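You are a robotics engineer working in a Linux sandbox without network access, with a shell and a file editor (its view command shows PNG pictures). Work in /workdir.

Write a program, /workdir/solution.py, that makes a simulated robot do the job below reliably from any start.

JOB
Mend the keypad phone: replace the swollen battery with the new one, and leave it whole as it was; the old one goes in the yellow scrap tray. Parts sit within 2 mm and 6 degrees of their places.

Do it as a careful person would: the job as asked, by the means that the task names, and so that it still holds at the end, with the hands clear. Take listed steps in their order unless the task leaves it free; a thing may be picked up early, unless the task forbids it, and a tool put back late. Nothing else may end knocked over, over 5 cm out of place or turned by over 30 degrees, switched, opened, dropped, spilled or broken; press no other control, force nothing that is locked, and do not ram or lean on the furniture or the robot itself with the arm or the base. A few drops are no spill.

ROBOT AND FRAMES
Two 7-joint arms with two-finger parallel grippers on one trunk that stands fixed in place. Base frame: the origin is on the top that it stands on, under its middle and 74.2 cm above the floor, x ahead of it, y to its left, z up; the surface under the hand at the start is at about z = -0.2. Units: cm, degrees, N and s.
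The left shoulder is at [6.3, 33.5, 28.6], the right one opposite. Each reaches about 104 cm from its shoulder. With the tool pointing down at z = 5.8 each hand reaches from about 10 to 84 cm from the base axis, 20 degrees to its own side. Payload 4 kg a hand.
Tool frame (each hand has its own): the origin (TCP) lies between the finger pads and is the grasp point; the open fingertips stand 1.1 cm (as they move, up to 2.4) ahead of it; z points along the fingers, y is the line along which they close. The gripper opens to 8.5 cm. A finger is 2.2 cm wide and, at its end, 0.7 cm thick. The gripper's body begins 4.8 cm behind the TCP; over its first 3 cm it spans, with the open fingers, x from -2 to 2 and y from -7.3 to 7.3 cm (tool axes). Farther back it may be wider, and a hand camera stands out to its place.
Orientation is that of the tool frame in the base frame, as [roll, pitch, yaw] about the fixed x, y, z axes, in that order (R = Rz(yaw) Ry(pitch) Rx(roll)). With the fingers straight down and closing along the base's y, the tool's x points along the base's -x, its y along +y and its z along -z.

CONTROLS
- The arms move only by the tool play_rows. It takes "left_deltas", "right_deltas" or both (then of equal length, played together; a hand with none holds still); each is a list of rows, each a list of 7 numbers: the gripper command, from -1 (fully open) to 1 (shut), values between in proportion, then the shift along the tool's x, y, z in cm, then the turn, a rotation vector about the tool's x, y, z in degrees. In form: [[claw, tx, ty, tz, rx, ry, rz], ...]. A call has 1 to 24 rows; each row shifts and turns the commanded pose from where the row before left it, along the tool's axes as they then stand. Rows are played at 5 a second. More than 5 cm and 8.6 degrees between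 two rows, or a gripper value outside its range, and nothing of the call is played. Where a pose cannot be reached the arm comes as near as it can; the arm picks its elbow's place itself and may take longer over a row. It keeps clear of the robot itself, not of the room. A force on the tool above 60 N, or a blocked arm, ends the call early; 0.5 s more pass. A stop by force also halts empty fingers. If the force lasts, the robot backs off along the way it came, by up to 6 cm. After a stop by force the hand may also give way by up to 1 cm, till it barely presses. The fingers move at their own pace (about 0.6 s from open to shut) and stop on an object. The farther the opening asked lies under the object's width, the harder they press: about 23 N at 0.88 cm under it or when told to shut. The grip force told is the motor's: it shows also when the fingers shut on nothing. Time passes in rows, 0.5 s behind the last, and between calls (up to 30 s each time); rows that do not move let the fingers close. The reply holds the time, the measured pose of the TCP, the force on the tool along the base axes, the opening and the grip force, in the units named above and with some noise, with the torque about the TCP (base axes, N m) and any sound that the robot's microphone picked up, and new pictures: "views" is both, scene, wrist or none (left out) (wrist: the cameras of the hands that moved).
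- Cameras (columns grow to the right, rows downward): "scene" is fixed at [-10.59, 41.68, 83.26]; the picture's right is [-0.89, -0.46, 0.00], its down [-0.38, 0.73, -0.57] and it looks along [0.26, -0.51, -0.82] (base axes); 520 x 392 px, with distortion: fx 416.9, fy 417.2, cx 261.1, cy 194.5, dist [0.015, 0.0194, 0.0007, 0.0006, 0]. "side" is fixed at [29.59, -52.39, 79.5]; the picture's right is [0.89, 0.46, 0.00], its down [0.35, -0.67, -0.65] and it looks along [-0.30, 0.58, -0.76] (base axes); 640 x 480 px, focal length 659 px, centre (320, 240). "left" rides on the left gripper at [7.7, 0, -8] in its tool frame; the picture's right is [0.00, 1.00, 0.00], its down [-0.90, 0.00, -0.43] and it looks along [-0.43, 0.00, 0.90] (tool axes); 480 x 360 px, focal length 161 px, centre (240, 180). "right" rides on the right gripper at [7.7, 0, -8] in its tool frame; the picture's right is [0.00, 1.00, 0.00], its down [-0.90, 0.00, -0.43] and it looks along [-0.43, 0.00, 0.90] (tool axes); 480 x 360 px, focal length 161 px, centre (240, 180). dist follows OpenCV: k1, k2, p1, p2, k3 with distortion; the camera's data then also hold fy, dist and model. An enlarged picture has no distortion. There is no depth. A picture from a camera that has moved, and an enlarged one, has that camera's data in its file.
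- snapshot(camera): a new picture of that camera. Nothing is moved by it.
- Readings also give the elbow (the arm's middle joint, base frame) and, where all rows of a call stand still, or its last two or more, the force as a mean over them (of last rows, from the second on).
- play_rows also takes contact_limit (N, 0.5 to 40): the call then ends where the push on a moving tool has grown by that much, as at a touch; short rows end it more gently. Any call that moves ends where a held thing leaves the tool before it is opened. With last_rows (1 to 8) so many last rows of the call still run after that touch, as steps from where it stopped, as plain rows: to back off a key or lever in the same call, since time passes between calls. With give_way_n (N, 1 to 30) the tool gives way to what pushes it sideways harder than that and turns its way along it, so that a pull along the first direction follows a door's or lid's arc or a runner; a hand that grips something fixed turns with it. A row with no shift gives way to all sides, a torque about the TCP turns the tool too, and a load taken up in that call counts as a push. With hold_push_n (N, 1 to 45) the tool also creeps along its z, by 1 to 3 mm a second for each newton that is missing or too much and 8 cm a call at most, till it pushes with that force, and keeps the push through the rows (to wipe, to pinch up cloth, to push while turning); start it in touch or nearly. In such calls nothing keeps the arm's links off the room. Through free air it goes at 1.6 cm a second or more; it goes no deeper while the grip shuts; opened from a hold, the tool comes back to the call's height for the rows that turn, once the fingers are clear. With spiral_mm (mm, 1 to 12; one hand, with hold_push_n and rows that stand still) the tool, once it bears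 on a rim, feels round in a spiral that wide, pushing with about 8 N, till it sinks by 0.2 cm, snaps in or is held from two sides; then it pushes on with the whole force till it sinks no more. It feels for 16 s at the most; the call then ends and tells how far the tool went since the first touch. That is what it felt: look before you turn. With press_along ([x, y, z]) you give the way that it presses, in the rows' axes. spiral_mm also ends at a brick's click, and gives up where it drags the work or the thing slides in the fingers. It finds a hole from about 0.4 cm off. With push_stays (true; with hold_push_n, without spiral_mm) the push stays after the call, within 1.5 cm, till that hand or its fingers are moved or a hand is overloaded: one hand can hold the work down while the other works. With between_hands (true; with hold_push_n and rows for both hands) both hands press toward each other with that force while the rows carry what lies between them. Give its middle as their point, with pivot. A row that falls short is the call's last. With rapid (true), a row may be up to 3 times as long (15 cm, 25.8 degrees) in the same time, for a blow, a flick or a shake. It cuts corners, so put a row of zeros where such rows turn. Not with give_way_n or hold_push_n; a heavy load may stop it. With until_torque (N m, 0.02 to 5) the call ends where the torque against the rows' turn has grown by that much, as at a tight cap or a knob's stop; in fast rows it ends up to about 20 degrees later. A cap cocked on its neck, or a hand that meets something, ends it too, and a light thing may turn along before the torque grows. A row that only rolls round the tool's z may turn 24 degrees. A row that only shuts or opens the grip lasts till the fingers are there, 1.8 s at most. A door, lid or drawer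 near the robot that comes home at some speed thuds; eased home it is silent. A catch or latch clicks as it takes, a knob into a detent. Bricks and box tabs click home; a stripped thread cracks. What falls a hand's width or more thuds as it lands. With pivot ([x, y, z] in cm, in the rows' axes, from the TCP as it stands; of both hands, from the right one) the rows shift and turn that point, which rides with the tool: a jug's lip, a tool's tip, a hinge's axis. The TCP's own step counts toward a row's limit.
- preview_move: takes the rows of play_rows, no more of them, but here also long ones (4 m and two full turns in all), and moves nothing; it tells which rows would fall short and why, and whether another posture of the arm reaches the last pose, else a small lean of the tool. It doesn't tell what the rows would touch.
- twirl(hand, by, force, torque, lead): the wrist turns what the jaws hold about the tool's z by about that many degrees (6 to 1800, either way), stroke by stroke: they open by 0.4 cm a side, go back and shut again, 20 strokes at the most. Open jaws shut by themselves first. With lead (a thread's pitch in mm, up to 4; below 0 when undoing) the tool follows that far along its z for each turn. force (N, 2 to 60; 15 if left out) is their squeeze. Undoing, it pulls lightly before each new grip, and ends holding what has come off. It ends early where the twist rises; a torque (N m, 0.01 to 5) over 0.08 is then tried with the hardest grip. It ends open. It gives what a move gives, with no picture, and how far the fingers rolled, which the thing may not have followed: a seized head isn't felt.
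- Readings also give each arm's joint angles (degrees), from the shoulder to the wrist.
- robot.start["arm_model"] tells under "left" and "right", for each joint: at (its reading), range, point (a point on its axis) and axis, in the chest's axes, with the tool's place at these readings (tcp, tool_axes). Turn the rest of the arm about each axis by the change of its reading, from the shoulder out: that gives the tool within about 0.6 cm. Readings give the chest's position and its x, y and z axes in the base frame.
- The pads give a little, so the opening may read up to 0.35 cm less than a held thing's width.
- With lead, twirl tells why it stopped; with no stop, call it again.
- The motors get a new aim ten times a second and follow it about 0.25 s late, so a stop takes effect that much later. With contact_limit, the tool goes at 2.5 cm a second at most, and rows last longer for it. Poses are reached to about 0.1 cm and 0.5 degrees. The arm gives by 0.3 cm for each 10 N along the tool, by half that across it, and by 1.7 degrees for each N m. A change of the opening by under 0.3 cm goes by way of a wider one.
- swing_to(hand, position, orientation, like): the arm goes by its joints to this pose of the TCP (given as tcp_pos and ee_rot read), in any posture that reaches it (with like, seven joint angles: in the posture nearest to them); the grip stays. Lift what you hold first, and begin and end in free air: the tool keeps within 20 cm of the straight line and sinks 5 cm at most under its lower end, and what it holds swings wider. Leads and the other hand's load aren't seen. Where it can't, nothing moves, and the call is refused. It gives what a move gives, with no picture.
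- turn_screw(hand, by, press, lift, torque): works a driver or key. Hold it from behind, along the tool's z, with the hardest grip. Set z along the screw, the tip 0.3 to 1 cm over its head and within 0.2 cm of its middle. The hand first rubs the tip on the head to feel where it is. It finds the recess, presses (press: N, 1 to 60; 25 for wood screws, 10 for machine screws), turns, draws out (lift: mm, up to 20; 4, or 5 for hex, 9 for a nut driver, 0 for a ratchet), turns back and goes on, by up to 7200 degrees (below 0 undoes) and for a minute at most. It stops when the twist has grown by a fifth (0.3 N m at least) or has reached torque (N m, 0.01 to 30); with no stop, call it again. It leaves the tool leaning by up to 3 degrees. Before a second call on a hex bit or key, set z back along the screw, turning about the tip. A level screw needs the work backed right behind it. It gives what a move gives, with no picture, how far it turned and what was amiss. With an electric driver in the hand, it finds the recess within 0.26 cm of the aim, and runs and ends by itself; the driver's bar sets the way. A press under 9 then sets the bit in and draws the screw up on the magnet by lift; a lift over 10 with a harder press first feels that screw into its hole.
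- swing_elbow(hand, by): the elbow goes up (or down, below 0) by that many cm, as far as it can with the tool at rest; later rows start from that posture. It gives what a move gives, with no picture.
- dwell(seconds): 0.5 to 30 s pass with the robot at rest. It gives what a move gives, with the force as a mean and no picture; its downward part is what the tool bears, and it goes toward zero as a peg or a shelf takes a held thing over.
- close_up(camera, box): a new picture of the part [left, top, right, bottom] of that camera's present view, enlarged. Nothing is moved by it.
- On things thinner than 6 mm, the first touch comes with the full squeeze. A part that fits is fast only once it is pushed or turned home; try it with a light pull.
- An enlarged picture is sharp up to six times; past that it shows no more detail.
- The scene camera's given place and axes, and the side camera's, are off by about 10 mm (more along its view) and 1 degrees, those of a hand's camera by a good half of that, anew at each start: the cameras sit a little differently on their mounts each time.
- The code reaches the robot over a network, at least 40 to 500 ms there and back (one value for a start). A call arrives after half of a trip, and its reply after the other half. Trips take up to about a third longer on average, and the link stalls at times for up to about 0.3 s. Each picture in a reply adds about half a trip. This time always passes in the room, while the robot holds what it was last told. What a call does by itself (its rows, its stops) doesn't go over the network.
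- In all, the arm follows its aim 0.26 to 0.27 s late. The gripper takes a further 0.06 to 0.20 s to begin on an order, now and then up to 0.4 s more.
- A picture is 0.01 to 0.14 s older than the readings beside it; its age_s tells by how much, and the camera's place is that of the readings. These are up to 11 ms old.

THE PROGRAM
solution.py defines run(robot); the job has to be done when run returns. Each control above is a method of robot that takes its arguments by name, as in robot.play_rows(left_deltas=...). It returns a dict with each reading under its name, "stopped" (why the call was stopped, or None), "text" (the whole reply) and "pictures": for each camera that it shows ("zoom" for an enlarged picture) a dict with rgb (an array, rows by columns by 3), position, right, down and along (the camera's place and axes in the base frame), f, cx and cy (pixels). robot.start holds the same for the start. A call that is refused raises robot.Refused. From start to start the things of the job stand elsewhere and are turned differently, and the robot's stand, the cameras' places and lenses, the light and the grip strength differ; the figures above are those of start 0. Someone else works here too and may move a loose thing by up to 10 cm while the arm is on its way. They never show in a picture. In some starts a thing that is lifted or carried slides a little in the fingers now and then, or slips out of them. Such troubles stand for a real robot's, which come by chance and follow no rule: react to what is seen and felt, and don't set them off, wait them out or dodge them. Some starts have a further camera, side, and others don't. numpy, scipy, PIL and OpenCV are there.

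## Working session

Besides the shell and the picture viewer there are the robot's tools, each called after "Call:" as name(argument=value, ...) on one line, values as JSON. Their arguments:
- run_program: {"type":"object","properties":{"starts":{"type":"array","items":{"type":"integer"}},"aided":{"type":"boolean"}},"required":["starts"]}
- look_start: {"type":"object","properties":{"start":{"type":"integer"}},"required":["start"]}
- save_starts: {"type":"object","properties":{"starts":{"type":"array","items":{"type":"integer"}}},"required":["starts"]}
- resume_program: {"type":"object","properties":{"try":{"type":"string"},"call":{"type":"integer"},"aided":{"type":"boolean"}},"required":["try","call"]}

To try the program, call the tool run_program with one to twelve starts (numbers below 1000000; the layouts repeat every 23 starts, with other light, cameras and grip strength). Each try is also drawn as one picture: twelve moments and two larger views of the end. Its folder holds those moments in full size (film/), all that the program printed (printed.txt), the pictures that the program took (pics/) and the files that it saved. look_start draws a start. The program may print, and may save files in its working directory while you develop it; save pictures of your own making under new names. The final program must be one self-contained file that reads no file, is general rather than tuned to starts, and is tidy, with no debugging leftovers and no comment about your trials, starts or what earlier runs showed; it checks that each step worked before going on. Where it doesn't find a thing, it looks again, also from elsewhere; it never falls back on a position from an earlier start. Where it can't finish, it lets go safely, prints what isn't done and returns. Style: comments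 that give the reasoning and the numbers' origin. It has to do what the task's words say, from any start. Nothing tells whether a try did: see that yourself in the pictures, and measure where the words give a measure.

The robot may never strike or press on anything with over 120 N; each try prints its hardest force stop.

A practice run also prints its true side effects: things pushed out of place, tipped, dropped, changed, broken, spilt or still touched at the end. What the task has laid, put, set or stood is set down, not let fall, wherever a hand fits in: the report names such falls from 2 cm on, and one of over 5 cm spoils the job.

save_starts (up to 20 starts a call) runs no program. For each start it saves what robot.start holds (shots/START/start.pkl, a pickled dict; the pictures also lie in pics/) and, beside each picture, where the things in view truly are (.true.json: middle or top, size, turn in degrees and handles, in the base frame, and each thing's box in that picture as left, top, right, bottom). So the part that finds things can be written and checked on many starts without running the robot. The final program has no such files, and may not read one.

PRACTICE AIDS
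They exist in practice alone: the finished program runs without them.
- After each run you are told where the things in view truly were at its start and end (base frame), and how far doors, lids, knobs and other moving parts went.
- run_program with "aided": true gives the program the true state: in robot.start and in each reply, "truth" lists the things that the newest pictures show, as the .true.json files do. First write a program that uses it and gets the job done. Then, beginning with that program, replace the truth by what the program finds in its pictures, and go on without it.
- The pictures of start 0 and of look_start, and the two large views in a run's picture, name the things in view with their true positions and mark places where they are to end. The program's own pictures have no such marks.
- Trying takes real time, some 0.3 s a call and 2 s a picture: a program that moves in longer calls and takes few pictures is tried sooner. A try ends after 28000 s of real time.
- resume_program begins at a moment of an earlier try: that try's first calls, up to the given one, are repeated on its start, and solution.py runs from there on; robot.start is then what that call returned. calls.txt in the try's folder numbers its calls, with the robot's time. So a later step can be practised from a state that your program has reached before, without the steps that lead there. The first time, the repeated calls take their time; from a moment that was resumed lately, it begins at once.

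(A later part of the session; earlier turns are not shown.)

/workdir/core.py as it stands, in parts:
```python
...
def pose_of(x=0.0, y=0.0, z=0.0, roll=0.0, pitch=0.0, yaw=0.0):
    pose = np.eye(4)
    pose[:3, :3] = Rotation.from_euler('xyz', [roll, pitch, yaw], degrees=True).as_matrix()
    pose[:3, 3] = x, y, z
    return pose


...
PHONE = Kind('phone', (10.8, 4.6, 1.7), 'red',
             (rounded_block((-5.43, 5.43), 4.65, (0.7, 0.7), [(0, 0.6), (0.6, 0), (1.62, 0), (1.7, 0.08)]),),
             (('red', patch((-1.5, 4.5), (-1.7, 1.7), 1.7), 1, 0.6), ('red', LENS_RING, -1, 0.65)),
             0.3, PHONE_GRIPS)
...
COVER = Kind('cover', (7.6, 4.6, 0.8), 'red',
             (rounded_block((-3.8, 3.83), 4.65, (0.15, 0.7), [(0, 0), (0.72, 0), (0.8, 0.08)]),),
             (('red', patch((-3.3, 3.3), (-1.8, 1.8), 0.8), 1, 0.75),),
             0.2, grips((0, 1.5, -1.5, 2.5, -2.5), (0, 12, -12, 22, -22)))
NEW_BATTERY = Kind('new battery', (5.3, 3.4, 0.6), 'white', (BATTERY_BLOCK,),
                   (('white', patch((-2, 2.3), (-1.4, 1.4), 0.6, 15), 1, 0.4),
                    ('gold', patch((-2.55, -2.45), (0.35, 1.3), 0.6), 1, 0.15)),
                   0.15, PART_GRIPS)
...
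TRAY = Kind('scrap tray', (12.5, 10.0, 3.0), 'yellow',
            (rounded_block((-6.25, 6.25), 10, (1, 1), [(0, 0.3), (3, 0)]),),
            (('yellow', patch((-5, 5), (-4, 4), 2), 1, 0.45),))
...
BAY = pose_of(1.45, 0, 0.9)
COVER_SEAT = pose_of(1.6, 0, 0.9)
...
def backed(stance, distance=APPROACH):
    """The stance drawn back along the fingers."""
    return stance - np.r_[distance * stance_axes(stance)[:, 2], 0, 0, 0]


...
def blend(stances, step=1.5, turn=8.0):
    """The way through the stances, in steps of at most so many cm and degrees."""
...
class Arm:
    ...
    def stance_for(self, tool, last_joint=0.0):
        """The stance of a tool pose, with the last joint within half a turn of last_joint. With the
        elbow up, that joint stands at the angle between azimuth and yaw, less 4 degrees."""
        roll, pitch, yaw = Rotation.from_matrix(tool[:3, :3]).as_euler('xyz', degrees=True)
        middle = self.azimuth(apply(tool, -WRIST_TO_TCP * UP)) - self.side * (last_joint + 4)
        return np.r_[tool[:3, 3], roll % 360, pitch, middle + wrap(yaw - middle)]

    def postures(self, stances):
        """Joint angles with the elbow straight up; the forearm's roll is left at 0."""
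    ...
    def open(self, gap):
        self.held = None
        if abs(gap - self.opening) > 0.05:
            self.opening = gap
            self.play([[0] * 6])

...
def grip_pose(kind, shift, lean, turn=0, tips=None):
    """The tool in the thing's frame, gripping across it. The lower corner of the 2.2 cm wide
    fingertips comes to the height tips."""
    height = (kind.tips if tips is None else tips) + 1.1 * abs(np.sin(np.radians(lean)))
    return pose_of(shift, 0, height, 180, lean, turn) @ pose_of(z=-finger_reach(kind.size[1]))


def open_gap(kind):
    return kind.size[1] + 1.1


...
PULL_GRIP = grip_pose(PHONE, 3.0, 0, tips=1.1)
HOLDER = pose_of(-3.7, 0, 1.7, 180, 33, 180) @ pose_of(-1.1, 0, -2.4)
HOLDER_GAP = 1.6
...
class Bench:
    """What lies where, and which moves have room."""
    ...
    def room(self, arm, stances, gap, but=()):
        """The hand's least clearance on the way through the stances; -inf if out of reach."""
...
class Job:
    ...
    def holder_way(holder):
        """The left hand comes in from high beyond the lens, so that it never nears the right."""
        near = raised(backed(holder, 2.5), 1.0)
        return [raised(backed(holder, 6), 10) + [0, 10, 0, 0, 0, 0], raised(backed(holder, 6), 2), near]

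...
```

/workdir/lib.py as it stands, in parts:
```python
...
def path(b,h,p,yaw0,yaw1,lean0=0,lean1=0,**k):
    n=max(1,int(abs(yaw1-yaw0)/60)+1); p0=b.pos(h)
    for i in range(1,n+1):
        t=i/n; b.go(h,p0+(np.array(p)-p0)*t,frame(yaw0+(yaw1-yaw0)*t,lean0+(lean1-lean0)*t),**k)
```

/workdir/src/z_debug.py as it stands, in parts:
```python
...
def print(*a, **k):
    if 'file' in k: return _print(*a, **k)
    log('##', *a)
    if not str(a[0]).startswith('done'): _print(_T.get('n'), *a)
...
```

```bash
cd /workdir; cat src/e_job.py src/z_debug.py
```

```text
# ---------------------------------------------------------------- the job

# Stances of the left hand; those of the right are their mirror images.
PARK = np.array([28, 35, 27, 180, 0, 0.0])    # beside the mat, its camera turned away
LOOKOUTS = np.array([[17, 2, 26, 180, 0, -180], [19, -12, 20, 180, 0, -180],
                     [19, 13, 20, 180, 0, -180], [20, 6, 20, 180, 0, -100.0]])
# Where the phone suits both hands: the right wrist's range, the left elbow's, the trunk's plate
# and the leaflet hem it in from four sides. The others are for when something lies in the way.
WORK_PLACES = [pose_of(17 + x, -4.3 + y, yaw=-114 + turn)
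               for turn in (0, -6) for y in (0, -1.5, 1.5, -3, 3) for x in (0, -0.7, 0.7)]
TRIES = 8


def mirrored(stance, arm):
    return stance * [1, arm.side, 1, 1, 1, arm.side]


class Job:
    def __init__(self, robot):
        self.link = Link(robot)
        self.left, self.right = Arm(self.link, 'left'), Arm(self.link, 'right')
        self.arm = None       # the arm over the mat; the other one is parked
        self.bench = None
        self.phone = PHONE    # or OPEN_PHONE
        self.home = None      # where the phone was picked up from

    # ------------------------------------------------------------ looking

    def travel(self, stance):
        self.arm.follow(self.bench.free_way(self.arm, stance))

    def call_in(self, arm):
        """Makes this the working arm."""
        if self.arm is not arm:
            self.park()
            arm.open(8.5)
            arm.swing(mirrored(LOOKOUTS[0], arm))
            self.arm = arm
        if self.bench is None:
            self.bench = Bench(find_mat(arm.look()))
        if not arm.calibrated:
            self.calibrate()

    def park(self):
        if self.arm is not None:
            self.travel(np.r_[20, self.arm.side * 2, 22, 180, 0, np.clip(self.arm.stance[5], -180, 180)])
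            self.arm.swing(mirrored(PARK, self.arm))
            self.arm = None

    def calibrate(self):
        """Five views of the phone, shifted and turned against each other, fix the camera's mounting
        to about 0.05 cm. They agree only if the phone lay still all along."""
        arm, kind = self.arm, self.phone
        for _ in range(4):
            x, y = self.find(kind)[:2, 3]
            views, poses = [], []
            for stance in [LOOKOUTS[0]] + [np.r_[x_at, np.clip(arm.side * y + shift, -20, 14), 14, 180, 0, yaw]
                                           for x_at, shift, yaw in ((20, -9, -180), (20, 9, -180),
                                                                    (np.clip(x + 2, 16, 20), 10, -80),
                                                                    (np.clip(x + 2, 16, 20), 1, -60))]:
                self.travel(mirrored(stance, arm))
                views.append(arm.look(kind, self.bench.lies[kind], margin=3))
                poses.append(recognise(kind, self.bench.lies[kind], views[-1]))
                if poses[-1] is None:
                    break
            else:
                mount, pose, misfit = calibrate(kind, views, poses)
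                if misfit < 0.1:
                    arm.mount, arm.calibrated, self.bench.lies[kind] = mount, True, pose
                    return
        raise Setback(f'the {arm.name} camera could not be calibrated')

    def see(self, kind, guess):
        """Looks for the thing near the guess without moving; notes and returns its pose, or None."""
        view = self.arm.look(kind, guess)
        if self.arm.held:
            view.hide(self.arm.held, self.arm.tool @ np.linalg.inv(self.arm.grip))
        pose = recognise(kind, guess, view)
        if pose is not None:
            self.bench.lies[kind] = pose
        return pose

    def search(self, kind):
        """Looks for the thing all over the mat and its border without moving."""
        last = self.bench.lies.get(kind, pose_of())
        area = np.add(self.bench.mat, (-3, -5, 2, 5))
        for guess in self.arm.look().search(kind, np.clip(last[2, 3], 0, 1) + kind.size[2], area, count=4):
            if apart(guess, last)[1] > 90:
                guess = guess @ pose_of(yaw=180)
            if (pose := self.see(kind, guess)) is not None:
                return pose
        return None

    def find(self, kind):
        """Looks where the thing was last seen, then everywhere from one lookout after another."""
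        if kind in self.bench.lies and (pose := self.see(kind, self.bench.lies[kind])) is not None:
            return pose
        for lookout in LOOKOUTS:
            self.travel(mirrored(lookout, self.arm))
            if (pose := self.search(kind)) is not None:
                return pose
        raise Setback(f'the {kind.name} is not to be seen')

    def survey(self, *kinds):
        self.travel(mirrored(LOOKOUTS[0], self.arm))
        for kind in kinds:
            self.find(kind)

    # ------------------------------------------------------------ handling

    def take(self, kind, plan, find=None):
        """Grips the thing as plan() says. It is looked at from just above first; if it is not
        where the plan had it, the plan is made anew."""
        for _ in range(5):
            move, planned = plan(), self.bench.lies[kind]
            if move is None:
                raise Setback(f'no hand has room to move the {kind.name}')
            self.call_in(move.arm)
            self.arm.open(open_gap(kind))
            hover = backed(self.arm.stance_for(planned @ move.grip))
            self.travel(hover)
            pose = (find or self.find)(kind)
            shift, turn = apart(pose, planned)
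            if shift < 0.6 and turn < 4 and abs(self.arm.stance - hover)[:3].max() < 1:
                break
        else:
            raise Setback(f'the {kind.name} is not seen twice at the same place')
        stance = self.arm.stance_for(pose @ move.grip, self.arm.reading('joint angles')[6])
        # The open fingertips stand higher than they will when closed, so a touch is no floor.
        clear = backed(stance, kind.size[2] + 0.6)
        if self.arm.follow([backed(stance, APPROACH - 1), clear], step=0.5, touch=6):
            raise Setback(f'the fingers met something over the {kind.name}')
        self.arm.settle(clear, 0.12)
        if self.arm.follow([stance], step=0.15, touch=4):
            if self.arm.stance[2] - stance[2] > 0.3:
                raise Setback(f'the fingers met something beside the {kind.name}')
            self.arm.nudge(0.15 * UP)
        else:
            self.arm.settle(stance, 0.1)
        self.arm.close_on(kind, np.linalg.inv(pose) @ self.arm.tool)
        return move

    def carry(self, goal):
        """Brings the held thing to just above the goal; returns the stance that sets it down."""
        arm = self.arm
        end = arm.stance_for(goal @ arm.grip)
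        way = self.bench.route(arm, arm.held, arm.grip, arm.stance, end)
        if way is None:
            raise Setback(f'there is no free way for the {arm.held.name}')
        arm.follow(way[:1], step=0.4)
        arm.follow(way, step=1.5)
        return end

    def release(self):
        arm, kind = self.arm, self.arm.held
        self.bench.lies[kind] = arm.tool @ np.linalg.inv(arm.grip)
        arm.open(kind.size[1] + 0.9)
        arm.follow([backed(arm.stance, 1.5), backed(arm.stance)], step=1.0)

    def set_down(self, stance):
        """The slack allows for a thing that has slid or tipped in the fingers."""
        height = self.arm.lower(stance)
        if not -0.5 < height < 1.0:
            raise Setback(f'the {self.arm.held.name} did not come down on a flat place')
        self.release()

    def let_go(self):
        """After a setback: sets down what is held where it is, and lifts the hand clear."""
        arm = self.arm
        if arm is None:
            return
        if arm.held:
            arm.lower(raised(arm.stance, -(arm.tool @ np.linalg.inv(arm.grip))[2, 3]))
            self.release()
        elif arm.stance[2] < 8:
            arm.open(max(arm.opening, min(arm.reading('finger_gap') + 1.9, 8.5)))
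            arm.follow([backed(arm.stance)], step=1.0)

    def persist(self, step):
        """Runs a step, and after a setback runs it again from a new look."""
        for attempt in range(TRIES):
            try:
                if attempt:
                    self.let_go()
                return step()
            except Dropped as drop:
                print(drop)
                self.bench.lies[drop.kind] = pose_of(*drop.pose[:2, 3], yaw=heading(drop.pose))
            except Setback as setback:
                print(setback)
        raise GiveUp(f'{TRIES} attempts failed')

    # ------------------------------------------------------------ the phone's place

    def suits(self, pose, wanted):
        """Whether the hands have room for all the work on a phone at this pose."""
        bench, left, right = self.bench, self.left, self.right
        parts = [self.phone, *bench.beneath(pose @ BAY)]
        holder = left.stance_for(pose @ HOLDER)
        needs = [(right, COVER, pose @ COVER_SEAT @ grip_pose(COVER, 0, 0)), (right, PHONE, pose @ PULL_GRIP),
                 (left, NEW_BATTERY, pose @ BAY @ grip_pose(NEW_BATTERY, 0, 0))]
        for arm, kind, tool in needs:
            stance = arm.stance_for(tool)
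            if bench.room(arm, [backed(stance), stance], open_gap(kind), parts) < wanted:
                return False
        return self.phone is OPEN_PHONE or bench.room(left, [*self.holder_way(holder), holder], HOLDER_GAP, parts) > wanted

    def move_phone(self, goals):
        move = self.take(self.phone, lambda: self.bench.plan(self.phone, goals(), [self.left, self.right]))
        if self.home is None:
            self.home = self.bench.lies[self.phone]
        self.set_down(self.carry(move.goal))
        self.find(self.phone)

    def present_phone(self):
        """Brings the phone to a place that suits the hands, unless it lies at one."""
        def places():
            free = [place for place in WORK_PLACES if self.bench.is_free(self.phone, place, 1.0)]
            roomy = itertools.islice((place for place in free if self.suits(place, ROOMY)), 2)
            return list(roomy) or [place for place in free if self.suits(place, 2 * TIGHT)]
        for _ in range(3):
            if self.suits(self.bench.lies[self.phone], TIGHT):
                return
            self.move_phone(places)
        raise Setback('the phone does not stay at the work place')

    # ------------------------------------------------------------ the steps

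    def look_round(self):
        for arm in (self.right, self.left):
            if arm is not self.arm:
                arm.swing(mirrored(PARK, arm))
        self.call_in(self.left)
        self.survey(PHONE, TRAY, NEW_BATTERY)
        self.bench.mat = find_mat(self.arm.look())
        # The new battery waits on a small stand, on a pad that juts out by 2 cm all round.
        pose = self.bench.lies[NEW_BATTERY]
        stand = Kind('stand', (9.3, 7.4, max(pose[2, 3], 0.3)))
        self.bench.lies[stand] = pose_of(*pose[:2, 3], yaw=heading(pose))

    @staticmethod
    def holder_way(holder):
        """The left hand comes in from high beyond the lens, so that it never nears the right."""
        near = raised(backed(holder, 2.5), 1.0)
        return [raised(backed(holder, 6), 10) + [0, 10, 0, 0, 0, 0], raised(backed(holder, 6), 2), near]

    def phone_hangs_on(self, pose):
        """Whether the phone has come up with the cover; pose is where it would then be."""
        view = self.arm.look(PHONE, pose, margin=1.5)
        pose, match = fit(PHONE, pose, [view], (0.2, 0.2, 0.1, 1, 1, 1), reach=0.4)
        return match > 0.5 and view.shows(PHONE, pose) > 0

    def pull_cover(self):
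        """Grips the cover, holds the body down with the other hand and pulls till the catch gives."""
        left, right, bench = self.left, self.right, self.bench
        self.present_phone()
        self.call_in(right)
        self.survey(PHONE, TRAY)
        self.take(PHONE, lambda: Move(right, PULL_GRIP, None) if self.suits(bench.lies[PHONE], TIGHT) else None)
        phone = bench.lies[PHONE]
        holder = left.stance_for(phone @ HOLDER)
        way = self.holder_way(holder)
        left.open(HOLDER_GAP)
        left.swing(way[0])
        try:
            if left.follow([*way[1:], raised(holder, 0.8)], step=0.8, touch=10):
                raise Setback('the left hand met something on its way in')
            if abs(left.lower(holder, force=3)) > 0.4:
                raise Setback("the left hand did not find the phone's top")
            left.nudge(-0.1 * UP)
            self.link.heard = ''
            # The catch gives at about 6 N, within 0.5 cm.
            for _ in range(6):
                right.nudge(0.2 * UP)
                if 'pop' in self.link.heard or right.reading('force')[2] < -25:
                    break
        finally:
            left.follow([raised(backed(left.stance, 1.0), 0.3), *way[::-1]], step=1.5)
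            left.swing(mirrored(PARK, left))
        right.follow([raised(right.stance_for(phone @ right.grip, right.reading('joint angles')[6]), 1.2)], step=0.3)
        if self.phone_hangs_on(right.tool @ np.linalg.inv(right.grip)):
            raise Setback('the cover did not come off')
        self.phone, bench.lies[OPEN_PHONE] = OPEN_PHONE, bench.lies.pop(PHONE)
        right.held, right.grip = COVER, np.linalg.inv(COVER_SEAT) @ right.grip

    def lay_aside(self):
        """Sets the held part down on the nearest free place that leaves the fingers room."""
        arm, kind, bench = self.arm, self.arm.held, self.bench
        here = arm.tool @ np.linalg.inv(arm.grip)
        for place in bench.free_places(kind, here, 2.2, (0, -30, 30, -60, 60, -90, 90)):
            if (bench.room_to_grip(arm, kind, place, grip_pose(kind, 0, 0, heading(arm.grip))) > ROOMY
                    and bench.can_carry(arm, kind, arm.grip, arm.stance, place, ROOMY)):
                self.set_down(self.carry(place))
                return self.find(kind)
        raise Setback(f'there is no free place for the {kind.name}')

    def take_cover_off(self):
        if self.phone is PHONE:
            self.pull_cover()
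            self.lay_aside()

    def find_in_bay(self, kind):
        """A seated battery's pose follows from the phone's, which is seen more exactly."""
        seat = self.find(OPEN_PHONE) @ BAY
        if self.is_seated(self.see(kind, seat), seat):
            self.bench.lies[kind] = seat
            return seat
        self.bench.lies.setdefault(kind, seat)
        return self.find(kind)

    @staticmethod
    def is_seated(pose, seat):
        return pose is not None and apart(pose, seat)[0] < 0.35 and apart(pose, seat)[1] < 4 and tilt(pose) < 6

    def is_scrapped(self):
        there = np.linalg.inv(self.bench.lies[TRAY]) @ self.bench.lies[OLD_BATTERY]
        return (abs(apply(there, OLD_BATTERY.footprint())[:, :2]) < TRAY.box[1][:2]).all()

    def scrap_old_battery(self):
        bench = self.bench

        def places():
            tray, turn = bench.lies[TRAY], heading(bench.lies[OLD_BATTERY])
            return [pose_of(*apply(tray, [x, y, 0])[:2], TRAY_FLOOR, yaw=turn + change)
                    for x, y in ((0, 0), (1.5, 0), (-1.5, 0), (0, 1), (0, -1))
                    for change in (-30, 0, -60, 30, -90, 60, 90, -120, 120)]
        self.survey(TRAY)
        self.find_in_bay(OLD_BATTERY)
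        if not self.is_scrapped():
            self.take(OLD_BATTERY, lambda: bench.plan(OLD_BATTERY, places(), [self.right, self.left], [(0, 0)]),
                      self.find_in_bay)
            arm = self.arm
            for _ in range(3):
                tray = bench.lies[TRAY]
                place = next((place for place in places()
                              if bench.can_carry(arm, OLD_BATTERY, arm.grip, arm.stance, place, TIGHT)), None)
                if place is None:
                    raise Setback('the tray is out of reach')
                stance = self.carry(place)
                if self.see(TRAY, tray) is None and self.search(TRAY) is None:
                    raise Setback('the tray is no longer there')
                if apart(bench.lies[TRAY], tray)[0] < 1:
                    break
            self.set_down(stance)
            self.find(OLD_BATTERY)
            self.find(TRAY)
            if not self.is_scrapped():
                raise Setback('the swollen battery is not in the tray')

    def line_up(self, seat):
        """Holds the part over its seat in the phone. One close-up shows both how the part sits in
        the fingers and where the phone lies. Returns the stance that seats it."""
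        arm, kind, bench = self.arm, self.arm.held, self.bench
        for _ in range(4):
            stance = self.carry(bench.lies[OPEN_PHONE] @ seat)
            view = arm.look(OPEN_PHONE, bench.lies[OPEN_PHONE], margin=1.5)
            part, match = fit(kind, arm.tool @ np.linalg.inv(arm.grip), [view], GRIPPED, reach=1.0)
            if match < 0.5:
                raise Setback(f'the {kind.name} is not clearly seen in the fingers')
            arm.grip = np.linalg.inv(part) @ arm.tool
            view.hide(kind, part)
            phone, match = fit(OPEN_PHONE, bench.lies[OPEN_PHONE], [view], LEVEL, reach=0.6)
            if match < 0.5:
                raise Setback('the phone is not where it was')
            bench.lies[OPEN_PHONE] = phone
            seated = arm.stance_for(phone @ seat @ arm.grip)
            if abs(seated - stance)[:2].max() < 0.4 and abs(seated - stance)[3:].max() < 3:
                return seated
        raise Setback(f'the {kind.name} does not keep still in the fingers')

    def press_home(self, stance):
        """Lowers the part and presses it with some 10 N, which lets the chamfers draw it in.
        Returns how far it stands proud: on the rim that is 0.35 cm or more."""
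        if self.arm.lower(stance) < -0.45:
            raise Setback('there is no seat under the part')
        self.arm.nudge(-0.35 * UP)
        return self.arm.stance[2] - stance[2]

    def fetch(self, kind, seat, arms):
        self.present_phone()
        self.take(kind, lambda: self.bench.plan(kind, [self.bench.lies[OPEN_PHONE] @ seat], arms, [(0, 0)]))

    def insert_new_battery(self):
        self.call_in(self.left)
        self.survey(OPEN_PHONE, NEW_BATTERY)
        if not self.is_seated(self.bench.lies[NEW_BATTERY], self.bench.lies[OPEN_PHONE] @ BAY):
            self.fetch(NEW_BATTERY, BAY, [self.left, self.right])
            for _ in range(4):
                if self.press_home(self.line_up(BAY)) < 0.2:
                    break
            else:
                raise Setback('the new battery stays on the rim of the bay')
            self.arm.nudge(0.25 * UP)
            self.release()
            seat = self.find(OPEN_PHONE) @ BAY
            if not self.is_seated(self.find(NEW_BATTERY), seat):
                raise Setback('the new battery does not lie in the bay')
        del self.bench.lies[NEW_BATTERY]

    def put_cover_on(self):
        self.call_in(self.right)
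        self.survey(OPEN_PHONE, COVER)
        self.fetch(COVER, COVER_SEAT, [self.right, self.left])
        arm, bench = self.arm, self.bench
        for _ in range(5):
            # Short of its seat the cover rides on the rim; beyond it, it sinks and can be slid home.
            stance = self.line_up(COVER_SEAT @ pose_of(0.08))
            self.link.heard = ''
            if self.press_home(stance) < 0.2 or 'snap' in self.link.heard:
                if 'snap' not in self.link.heard:
                    arm.nudge(0.25 * UP - 0.4 * bench.lies[OPEN_PHONE][:3, 0])
                    arm.nudge(-0.25 * UP)
                down, grip = arm.stance, COVER_SEAT @ arm.grip
                arm.nudge(1.2 * UP)
                if self.phone_hangs_on(arm.tool @ np.linalg.inv(grip)):
                    self.phone, bench.lies[PHONE] = PHONE, bench.lies.pop(OPEN_PHONE)
                    del bench.lies[COVER]
                    arm.held, arm.grip = PHONE, grip
                    self.set_down(down)
                    return self.find(PHONE)
        raise Setback('the cover does not click')

    def put_phone_back(self):
        if self.home is None:
            return
        self.call_in(self.left)
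        self.survey(PHONE, TRAY)
        self.move_phone(lambda: [self.home])
        if apart(self.bench.lies[PHONE], self.home)[0] > 1.5:
            raise Setback('the phone is not back at its place')


def run(robot):
    job = Job(robot)
    steps = [('find the things', job.look_round),
             ('take the cover off', job.take_cover_off),
             ('put the swollen battery in the tray', job.scrap_old_battery),
             ('put the new battery in', job.insert_new_battery),
             ('put the cover on', job.put_cover_on),
             ('put the phone back', job.put_phone_back),
             ('clear the hands away', job.park)]
    for index, (name, step) in enumerate(steps):
        try:
            job.persist(step)
        except GiveUp as why:
            print(f'Giving up ({why}). Not done:', '; '.join(name for name, _ in steps[index:]))
            try:
                job.let_go()
                job.park()
            except Setback as setback:
                print(setback)
            return
        print('done:', name)


# ================= development logging only =================
import pickle, time as _time, traceback, sys
np.set_printoptions(precision=2, suppress=True, linewidth=200)
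_LOG = open('log.txt', 'w'); _SHOTS = []; _T = {}
def log(*a):
    print(*a, file=_LOG, flush=True)
def _p(pose):
    return 'None' if pose is None else '(%.2f %.2f %.2f | %.1f %.1f %.1f)' % (*pose[:3, 3], *Rotation.from_matrix(pose[:3, :3]).as_euler('xyz', degrees=True))
_NAMES = {'phone': 'red keypad phone', 'open phone': 'red keypad phone', 'cover': 'battery cover', 'scrap tray': 'yellow scrap tray'}
def _truth(kind):
    t = _T.get('truth', {}).get(_NAMES.get(kind.name, kind.name))
    return '' if t is None else 'TRUE (%.1f %.1f %.1f | tilt %s yaw %s)' % (*t['centre'][:2], t['foot_top_z'][0], t['tilt'], t['yaw'])
_call = Link.call
def call(self, control, **k):
    r = _call(self, control, **k); _T['n'] = _T.get('n', 0) + 1
    if 'truth' in r and r.get('pictures'): _T['truth'] = {t['name']: t for t in r['truth']}
    if control == 'close_up': _T['pic'] = r['pictures']['zoom']; return r
    h = k.get('hand') or ('left' if 'left_deltas' in k else 'right')
    extra = [l for l in r['text'].split('\n') if not l.startswith(('time', 'left_', 'right_', 'chest', 'left joints', 'right joints', 'stops so', 'stopped in'))]
    log('  %d %.0fs %s %s' % (_T['n'], r['time'], h[0], control[:5]), *r[h + '_tcp_pos'], '|', *r[h + '_ee_rot'], '|F', r[h + '_force'][2], '|g', r[h + '_finger_gap'], r[h + '_finger_force'], '|J', *[int(v) for v in r[h + '_joint angles']], '|ex', int(r[h + '_elbow'][0]),
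        (r['stopped'] or '').replace('the force on the tool changed by as much as was asked', 'touch').split('; the comm')[0][:150], *extra)
    _T['ex'] = max(_T.get('ex', 0), r[h + '_elbow'][0])
    return r
Link.call = call
_look = Arm.look
def look(self, kind=None, pose=None, **k):
    v = _look(self, kind, pose, **k)
    pic = dict(_T['pic']); pic['rgb'] = cv2.imencode('.png', pic['rgb'])[1]
    _SHOTS.append(dict(pic=pic, tool=v.tool, gap=v.gap, mount=self.mount, arm=self.name, kind=kind and kind.name, pose=pose, held=self.held and self.held.name, grip=self.grip, truth=_T.get('truth'), call=_T['n'], fits=[]))
    log('  %d LOOK #%d' % (_T['n'], len(_SHOTS) - 1), kind and kind.name)
    return v
Arm.look = look
_recognise = recognise
def recognise(kind, guess, view):
    _T['quiet'] = True; pose = _recognise(kind, guess, view); _T['quiet'] = False
    log('    SEE', kind.name, _p(pose), _truth(kind), '' if pose is None else 'match %.2f signs %s' % (_fit(kind, pose, [view], (1e-3,) * 6, .2)[1], np.array([view.share(c, pose, s) for c, s, _, _ in kind.signs])))
    _SHOTS[-1]['fits'].append((kind.name, pose))
    return pose
_fit = fit
def fit(kind, guess, views, spread, reach=0.8):
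    pose, match = _fit(kind, guess, views, spread, reach)
    if not _T.get('quiet'):
        log('    FIT', kind.name, _p(pose), 'from', _p(guess), _truth(kind), 'match %.2f' % match, 'shows %.2f' % views[0].shows(kind, pose)); _SHOTS[-1]['fits'].append((kind.name, pose))
    return pose, match
_calibrate = calibrate
def calibrate(kind, views, poses):
    m, p, mis = _calibrate(kind, views, poses); log('    CAL', _p(m), _p(p), _truth(kind), 'misfit %.3f' % mis); return m, p, mis
def _wrap(cls, name, show=lambda r: r):
    f = getattr(cls, name)
    def g(self, *a, **k):
        t = _time.process_time(); r = f(self, *a, **k); log('   ', name.upper(), show(r), '%.1fs' % (_time.process_time() - t)); return r
    setattr(cls, name, g)
_wrap(Bench, 'plan', lambda m: m and (m.arm.name, _p(m.grip), _p(m.goal)))
_wrap(Arm, 'lower'); _wrap(Job, 'press_home'); _wrap(Job, 'phone_hangs_on')
_print = print
def print(*a, **k):
    if 'file' in k: return _print(*a, **k)
    log('##', *a)
    if not str(a[0]).startswith('done'): _print(_T.get('n'), *a)
_run = run
def run(robot):
    t = _time.process_time()
    try: _run(robot)
    except Exception: _print(traceback.format_exc()[-700:]); log(traceback.format_exc())
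    _print('cpu %.0f looks %d elbow %.0f' % (_time.process_time() - t, len(_SHOTS), _T['ex']))
    pickle.dump(_SHOTS, open('shots.pkl', 'wb'))
```

```bash
cd /workdir; cat /tmp/p.py; echo ------; cat /tmp/q.py; echo; cat shots/0/pics/*scene*.true.json | head -c 3000
```

```text
import sys,json,time; sys.path.insert(0,'/workdir')
from core import *
import core,pickle
np.set_printoptions(precision=1,suppress=True,linewidth=200)
class R: pass
for s in range(23):
    R.start=pickle.load(open(f'/workdir/shots/{s}/start.pkl','rb')); job=Job(R); T={}
    for c in('scene','side','left','right'):
        t=json.load(open(f'/workdir/shots/{s}/pics/000_{c}.true.json')); t=t if isinstance(t,list) else t.get('things',t)
        for x in t: T[x['name']]=x
    b=job.bench=Bench((-2.5,-27.3,22.7,28)); ph=T['red keypad phone']; tr=T.get('scrap') or dict(top=T['yellow scrap tray']['centre'],yaw=T['yellow scrap tray']['yaw']) if ('scrap' in T or 'yellow scrap tray' in T) else dict(top=[9.2,18.5],yaw=-116)
    b.lies={PHONE:pose_of(*ph['centre'][:2],yaw=ph['yaw']),TRAY:pose_of(*tr['top'][:2],yaw=tr['yaw']),NEW_BATTERY:pose_of(12.5,-17,1.2,yaw=-90),Kind('stand',(9.3,7.4,1.2)):pose_of(12.5,-17,yaw=-90)}
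    t0=time.time(); free=[p for p in WORK_PLACES if b.is_free(PHONE,p,1.0)]; good=list(itertools.islice((p for p in free if job.suits(p,ROOMY)),2))
    home=b.lies[PHONE]; m=b.plan(PHONE,good,[job.left,job.right]); 
    def d(m): return m and (m.arm.name[0],m.grip[:3,3],Rotation.from_matrix(m.grip[:3,:3]).as_euler('xyz',degrees=True)[1:],m.goal[:2,3],round(heading(m.goal)))
    print(s,home[:2,3],ph['yaw'],job.suits(home,TIGHT),len(good),*(d(m) or [None]),'%.1fs'%(time.time()-t0),end=' ')
    if m is None: print(); continue
    b.lies[PHONE]=m.goal; m2=b.plan(PHONE,[home],[job.left,job.right]); print('back',m2 and m2.arm.name[0],end=' ')
    b.lies[OPEN_PHONE]=b.lies.pop(PHONE); here=m.goal@COVER_SEAT; grip=np.linalg.inv(COVER_SEAT)@PULL_GRIP; arm=job.right; t0=time.time()
    for place in b.free_places(COVER,here,2.2,(0,-30,30,-60,60,-90,90)):
        if b.room_to_grip(arm,COVER,place,grip_pose(COVER,0,0,heading(grip)))>ROOMY and b.can_carry(arm,COVER,grip,arm.stance_for(here@grip),place,ROOMY):
            print('cover',place[:2,3],round(heading(place)),'%.1fs'%(time.time()-t0)); break
    else: print('NO COVER PLACE')
------
import sys,json,time; sys.path.insert(0,'/workdir')
from core import *
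import core,pickle
np.set_printoptions(precision=1,suppress=True,linewidth=200)
class R: pass
R.start=pickle.load(open(f'/workdir/shots/0/start.pkl','rb')); job=Job(R); b=job.bench=Bench((-2.5,-27.3,22.7,28)); b.lies={TRAY:pose_of(13.3,14,yaw=-120)}
left,right=job.left,job.right
for yaw in(-110,-114,-118):
  for x,y in((17,-4.3),(16.5,-4.3),(17.5,-4.3),(17,-5.3),(16.5,-5.3),(17,-3.3)):
    pose=pose_of(x,y,yaw=yaw); out=[]
    for arm,kind,tool in [(right, COVER, pose @ COVER_SEAT @ grip_pose(COVER, 0, 0)), (right, PHONE, pose @ PULL_GRIP),(left, NEW_BATTERY, pose @ BAY @ grip_pose(NEW_BATTERY, 0, 0))]:
        st=arm.stance_for(tool); out.append(b.room(arm,[backed(st),st],open_gap(kind)))
    h=left.stance_for(pose@HOLDER); out.append(b.room(left,[*job.holder_way(h),h],HOLDER_GAP))
    print(x,y,yaw,np.array(out),right.postures(right.stance_for(pose@PULL_GRIP)[None])[0],left.postures(h[None])[0])

{"time_s": 0.0, "things": [{"name": "red keypad phone", "centre": [12.1, -2.3, 0.9], "size": [10.8, 4.6, 1.7], "yaw": -110.0, "tilt": 0, "foot_top_z": [0.0, 1.7], "box": [234, 222, 268, 244]}, {"name": "new battery", "centre": [12.5, -17.0, 1.5], "size": [5.3, 3.4, 0.6], "yaw": -90.0, "tilt": 0, "foot_top_z": [1.2, 1.8], "box": [272, 165, 294, 186]}, {"name": "battery cover", "centre": [11.6, -3.8, 1.3], "size": [7.6, 4.6, 0.8], "yaw": -110.0, "tilt": 0, "foot_top_z": [0.9, 1.7], "box": [244, 203, 277, 234]}, {"name": "scrap", "top": [5.0, 14.7, 0.4], "size": [11.9, 9.4], "yaw": -126.0}, {"name": "enamel mug", "centre": [37.0, -31.0, 3.8], "size": [11.8, 8.6, 8.0], "yaw": -125.0, "tilt": 0, "foot_top_z": [-0.2, 7.8], "handles": [[33.7, -35.7, 4.9]], "box": [207, 82, 243, 122]}, {"name": "leaflet", "centre": [34.6, 0.4, 13.1], "size": [42.0, 19.3, 26.5], "yaw": -92.0, "tilt": 0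, "foot_top_z": [-0.2, 26.3], "box": [80, 51, 247, 274]}, {"name": "bench supply", "centre": [12.9, -51.5, 6.6], "size": [11.0, 18.1, 13.6], "yaw": -90.0, "tilt": 0, "foot_top_z": [-0.2, 13.4], "box": [295, 42, 369, 103]}]}
```

View /workdir/start0/pics/000_side.png

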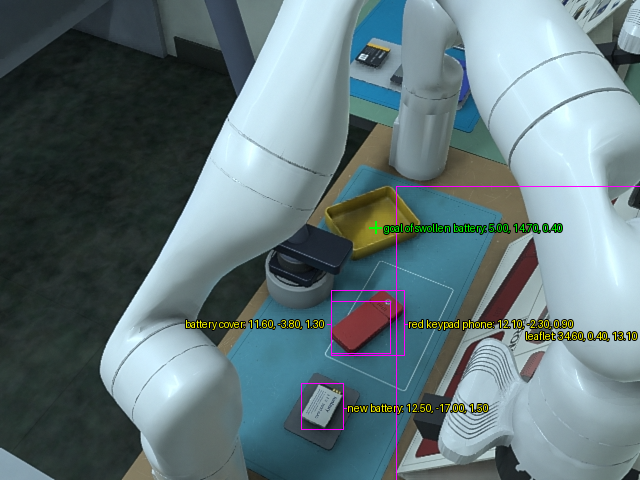

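```bash
cd /workdir; cat > /tmp/q.py <<'E'
import sys,json,time; sys.path.insert(0,'/workdir')
from core import *
import core,pickle
np.set_printoptions(precision=1,suppress=True,linewidth=200)
class R: pass
R.start=pickle.load(open(f'/workdir/shots/0/start.pkl','rb')); job=Job(R); b=job.bench=Bench((-2.5,-27.3,22.7,28)); b.lies={TRAY:pose_of(13.3,14,yaw=-120)}
left,right=job.left,job.right
core.Arm.reaches=lambda s,st:True
for yaw in(-108,-112,-116,-120,-124):
  for x,y in((16.6,-5.1),(16,-5.1),(17.2,-5.1),(16.6,-6.5),(16.6,-3.5),(16.0,-7.5)):
    pose=pose_of(x,y,yaw=yaw); out=[]; J=[]
    for arm,kind,tool in [(right, COVER, pose @ COVER_SEAT @ grip_pose(COVER, 0, 0)), (right, PHONE, pose @ PULL_GRIP),(left, NEW_BATTERY, pose @ BAY @ grip_pose(NEW_BATTERY, 0, 0))]:
        st=arm.stance_for(tool); out.append(b.room(arm,[backed(st),st],open_gap(kind))); J.append(arm.postures(np.array([backed(st),st])))
    h=left.stance_for(pose@HOLDER); out.append(b.room(left,[*job.holder_way(h),h],HOLDER_GAP)); JH=left.postures(blend([*job.holder_way(h),h]))
    print(x,y,yaw,np.array(out),'R J7 %.0f J6 %.0f J4 %.0f'%(max(J[0][:,6].max(),J[1][:,6].max()),min(J[0][:,5].min(),J[1][:,5].min()),J[1][:,3].max()),'L',J[2][1,[3,5,6]],'H J4 %.1f J6 %.0f..%.0f J7 %.0f..%.0f'%(JH[:,3].max(),JH[:,5].min(),JH[:,5].max(),JH[:,6].min(),JH[:,6].max()))
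E
python3 /tmp/q.py; python3 - <<'E'
import pickle
s=pickle.load(open('/workdir/shots/0/start.pkl','rb'))
for j in s['arm_model']['right']['joints'] if 'joints' in s['arm_model']['right'] else s['arm_model']['right']: print(j)
import json
for n in range(23):
    T={}
    for c in('scene','side','left','right'):
        try: t=json.load(open(f'/workdir/shots/{n}/pics/000_{c}.true.json'))['things']
        except: continue
        for x in t: T[x['name']]=x
    l=T.get('leaflet'); p=T['red keypad phone']; tr=T.get('scrap')
    print(n,p['centre'][:2],p['yaw'],tr and (tr['top'][:2],tr['yaw']),l and (l['centre'][:2],l['yaw'], round(l['centre'][0]-l['size'][1]/2,1)),[k for k in T if k not in('leaflet','red keypad phone','scrap','new battery','battery cover','yellow scrap tray')])
E
```

```text
16.6 -5.1 -108 [1.4 1.8 1.5 1.9] R J7 179 J6 11 J4 139 L [113.7  28.6  28.4] H J4 145.1 J6 30..48 J7 -56..-1
16 -5.1 -108 [0.8 1.5 0.9 2.3] R J7 178 J6 11 J4 140 L [114.   28.5  27.6] H J4 145.9 J6 30..48 J7 -56..0
17.2 -5.1 -108 [2.  2.2 2.1 1.4] R J7 -180 J6 11 J4 139 L [113.4  28.8  29.2] H J4 144.2 J6 30..49 J7 -56..-2
16.6 -6.5 -108 [2.2 3.1 2.2 1.9] R J7 -180 J6 9 J4 142 L [111.1  30.3  27.9] H J4 144.0 J6 30..47 J7 -58..-4
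16.6 -3.5 -108 [0.9 0.9 1.1 1.9] R J7 178 J6 13 J4 137 L [116.7  26.8  29. ] H J4 146.3 J6 31..50 J7 -53..3
16.0 -7.5 -108 [2.7 3.7 2.7 2.3] R J7 180 J6 7 J4 144 L [109.4  31.3  26.8] H J4 144.0 J6 29..45 J7 -60..-5
16.6 -5.1 -112 [1.5 1.5 1.5 1.6] R J7 175 J6 11 J4 139 L [113.8  28.6  32.3] H J4 142.4 J6 31..50 J7 -54..-5
16 -5.1 -112 [0.9 1.1 1.  2.1] R J7 174 J6 11 J4 140 L [114.1  28.4  31.5] H J4 143.3 J6 31..50 J7 -54..-3
17.2 -5.1 -112 [1.9 2.  2.  1.1] R J7 176 J6 11 J4 139 L [113.5  28.8  33.1] H J4 141.6 J6 31..50 J7 -54..-6
16.6 -6.5 -112 [2.  2.6 2.  1.6] R J7 176 J6 9 J4 142 L [111.2  30.2  31.8] H J4 141.4 J6 31..49 J7 -56..-8
16.6 -3.5 -112 [0.8 0.9 0.9 1.6] R J7 174 J6 13 J4 137 L [116.8  26.7  32.9] H J4 143.6 J6 32..52 J7 -52..-1
16.0 -7.5 -112 [2.3 3.4 2.3 2.1] R J7 175 J6 7 J4 144 L [109.5  31.3  30.7] H J4 141.4 J6 30..47 J7 -58..-9
16.6 -5.1 -116 [1.3 1.3 1.4 0.9] R J7 171 J6 11 J4 139 L [113.9  28.5  36.2] H J4 139.8 J6 32..52 J7 -53..-9
16 -5.1 -116 [0.8 0.8 0.8 1.4] R J7 169 J6 11 J4 140 L [114.2  28.3  35.4] H J4 140.6 J6 32..51 J7 -53..-8
17.2 -5.1 -116 [1.8 1.8 1.9 0.5] R J7 172 J6 11 J4 139 L [113.7  28.7  37. ] H J4 138.9 J6 32..52 J7 -52..-10
16.6 -6.5 -116 [1.9 2.3 2.  0.9] R J7 172 J6 9 J4 142 L [111.3  30.2  35.7] H J4 138.7 J6 31..50 J7 -55..-12
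16.6 -3.5 -116 [0.6 0.6 0.7 0.9] R J7 169 J6 13 J4 137 L [116.9  26.6  36.8] H J4 141.0 J6 32..53 J7 -50..-6
16.0 -7.5 -116 [2.1 2.9 2.1 1.4] R J7 171 J6 7 J4 144 L [109.7  31.2  34.6] H J4 138.8 J6 31..49 J7 -56..-13
16.6 -5.1 -120 [1.2 1.2 1.3 0.1] R J7 166 J6 11 J4 139 L [114.1  28.4  40.1] H J4 137.0 J6 32..53 J7 -51..-14
16 -5.1 -120 [0.6 0.6 0.8 0.6] R J7 165 J6 11 J4 140 L [114.3  28.2  39.3] H J4 137.9 J6 32..53 J7 -51..-12
17.2 -5.1 -120 [ 1.7  1.7  1.8 -0.4] R J7 167 J6 11 J4 139 L [113.8  28.6  40.9] H J4 136.2 J6 32..54 J7 -51..-15
16.6 -6.5 -120 [1.9 1.9 2.  0.1] R J7 167 J6 9 J4 142 L [111.4  30.1  39.6] H J4 136.1 J6 32..52 J7 -53..-17
16.6 -3.5 -120 [0.5 0.5 0.7 0.1] R J7 165 J6 13 J4 137 L [117.   26.5  40.7] H J4 138.3 J6 32..55 J7 -49..-10
16.0 -7.5 -120 [1.9 2.5 1.9 0.6] R J7 167 J6 7 J4 144 L [109.8  31.1  38.5] H J4 136.2 J6 31..51 J7 -55..-17
16.6 -5.1 -124 [ 1.   1.   1.1 -0.6] R J7 162 J6 11 J4 139 L [114.2  28.3  44. ] H J4 134.4 J6 33..55 J7 -50..-18
16 -5.1 -124 [ 0.6  0.6  0.6 -0.2] R J7 161 J6 11 J4 140 L [114.5  28.2  43.2] H J4 135.2 J6 32..55 J7 -50..-17
17.2 -5.1 -124 [ 1.5  1.5  1.6 -1.1] R J7 163 J6 11 J4 139 L [113.9  28.5  44.8] H J4 133.5 J6 33..55 J7 -50..-19
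16.6 -6.5 -124 [ 1.7  1.7  1.8 -0.6] R J7 163 J6 9 J4 142 L [111.6  30.   43.5] H J4 133.4 J6 32..54 J7 -52..-21
16.6 -3.5 -124 [ 0.6  0.1  0.8 -0.6] R J7 161 J6 13 J4 136 L [117.2  26.4  44.6] H J4 135.7 J6 33..56 J7 -48..-15
16.0 -7.5 -124 [ 1.8  2.1  1.9 -0.2] R J7 163 J6 7 J4 144 L [109.9  31.   42.4] H J4 133.5 J6 32..53 J7 -53..-22
at
range
point
axis
slides
tcp
tool_axes
0 [12.1, -2.3] -110.0 ([5.0, 14.7], -126.0) ([34.6, 0.4], -92.0, 25.0) ['enamel mug', 'bench supply']
1 [13.4, 0.2] -90.0 ([10.1, 16.2], -61.0) ([33.8, 3.9], -90.0, 24.1) ['enamel mug']
2 [17.2, -2.8] -110.0 ([13.3, 14.0], -120.0) ([34.1, 0.0], -90.0, 24.5) ['enamel mug']
3 [17.3, 2.4] -125.0 ([9.6, 18.7], -116.0) ([34.1, 0.0], -90.0, 24.5) ['enamel mug', 'sticky notes']
4 [16.2, 1.6] -69.0 ([4.8, 13.8], -93.0) ([34.6, 7.4], -89.0, 25.0) ['enamel mug']
5 [9.9, -0.4] -93.0 ([4.8, 14.5], -104.0) ([34.8, 2.5], -89.0, 25.1) ['enamel mug']
6 [14.0, 6.6] -105.0 ([3.5, 15.5], -91.0) ([32.6, 1.3], -90.0, 23.0) ['sticky notes', 'enamel mug']
7 [10.9, -0.5] -81.0 ([2.7, 14.1], -81.0) ([33.8, 2.7], -93.0, 24.1) ['enamel mug']
8 [11.8, -4.9] -97.0 None ([33.2, 3.6], -89.0, 23.6) ['enamel mug', 'bench supply']
9 [13.0, -3.4] -127.0 ([8.6, 13.8], -86.0) ([32.7, -0.2], -91.0, 23.1) ['enamel mug', 'bench supply']
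10 [11.7, -2.5] -61.0 ([10.5, 16.1], -101.0) ([33.2, 1.0], -92.0, 23.6) ['enamel mug', 'bench supply']
11 [14.9, -1.2] -100.0 ([10.1, 14.7], -100.0) ([34.4, 0.8], -89.0, 24.8) ['enamel mug']
12 [11.1, -4.3] -106.0 ([8.7, 14.6], -91.0) ([34.8, 0.2], -90.0, 25.1) ['enamel mug', 'bench supply']
13 [13.5, -1.7] -113.0 ([9.2, 14.7], -67.0) ([33.7, -0.5], -92.0, 24.1) ['enamel mug', 'bench supply']
14 [10.1, -1.5] -95.0 ([3.9, 17.9], -83.0) ([33.1, 3.6], -90.0, 23.5) ['enamel mug']
15 [17.1, 1.4] -84.0 ([13.4, 17.3], -80.0) ([34.4, 1.1], -89.0, 24.8) ['enamel mug']
16 [15.2, -5.5] -95.0 ([13.5, 13.3], -87.0) ([33.6, 4.9], -93.0, 24.0) ['enamel mug', 'bench supply']
17 [12.5, 1.6] -96.0 ([8.7, 17.2], -72.0) ([34.8, 2.4], -89.0, 25.1) ['enamel mug', 'sticky notes', 'bench supply']
18 [12.1, 1.7] -117.0 ([6.8, 17.1], -78.0) ([34.4, -0.5], -88.0, 24.8) ['enamel mug', 'sticky notes']
19 [14.2, -2.7] -111.0 ([8.3, 14.2], -57.0) ([34.1, 5.1], -88.0, 24.5) ['enamel mug', 'bench supply']
20 [15.2, 4.5] -72.0 ([8.5, 19.1], -93.0) ([34.2, 8.2], -89.0, 24.6) ['enamel mug', 'sticky notes']
21 [18.9, 2.3] -86.0 ([7.3, 14.2], -108.0) ([34.7, 0.7], -91.0, 25.1) ['enamel mug', 'sticky notes']
22 [19.2, -1.8] -90.0 ([7.6, 15.3], -113.0) ([34.3, 4.0], -88.0, 24.6) ['enamel mug', 'bench supply']
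```

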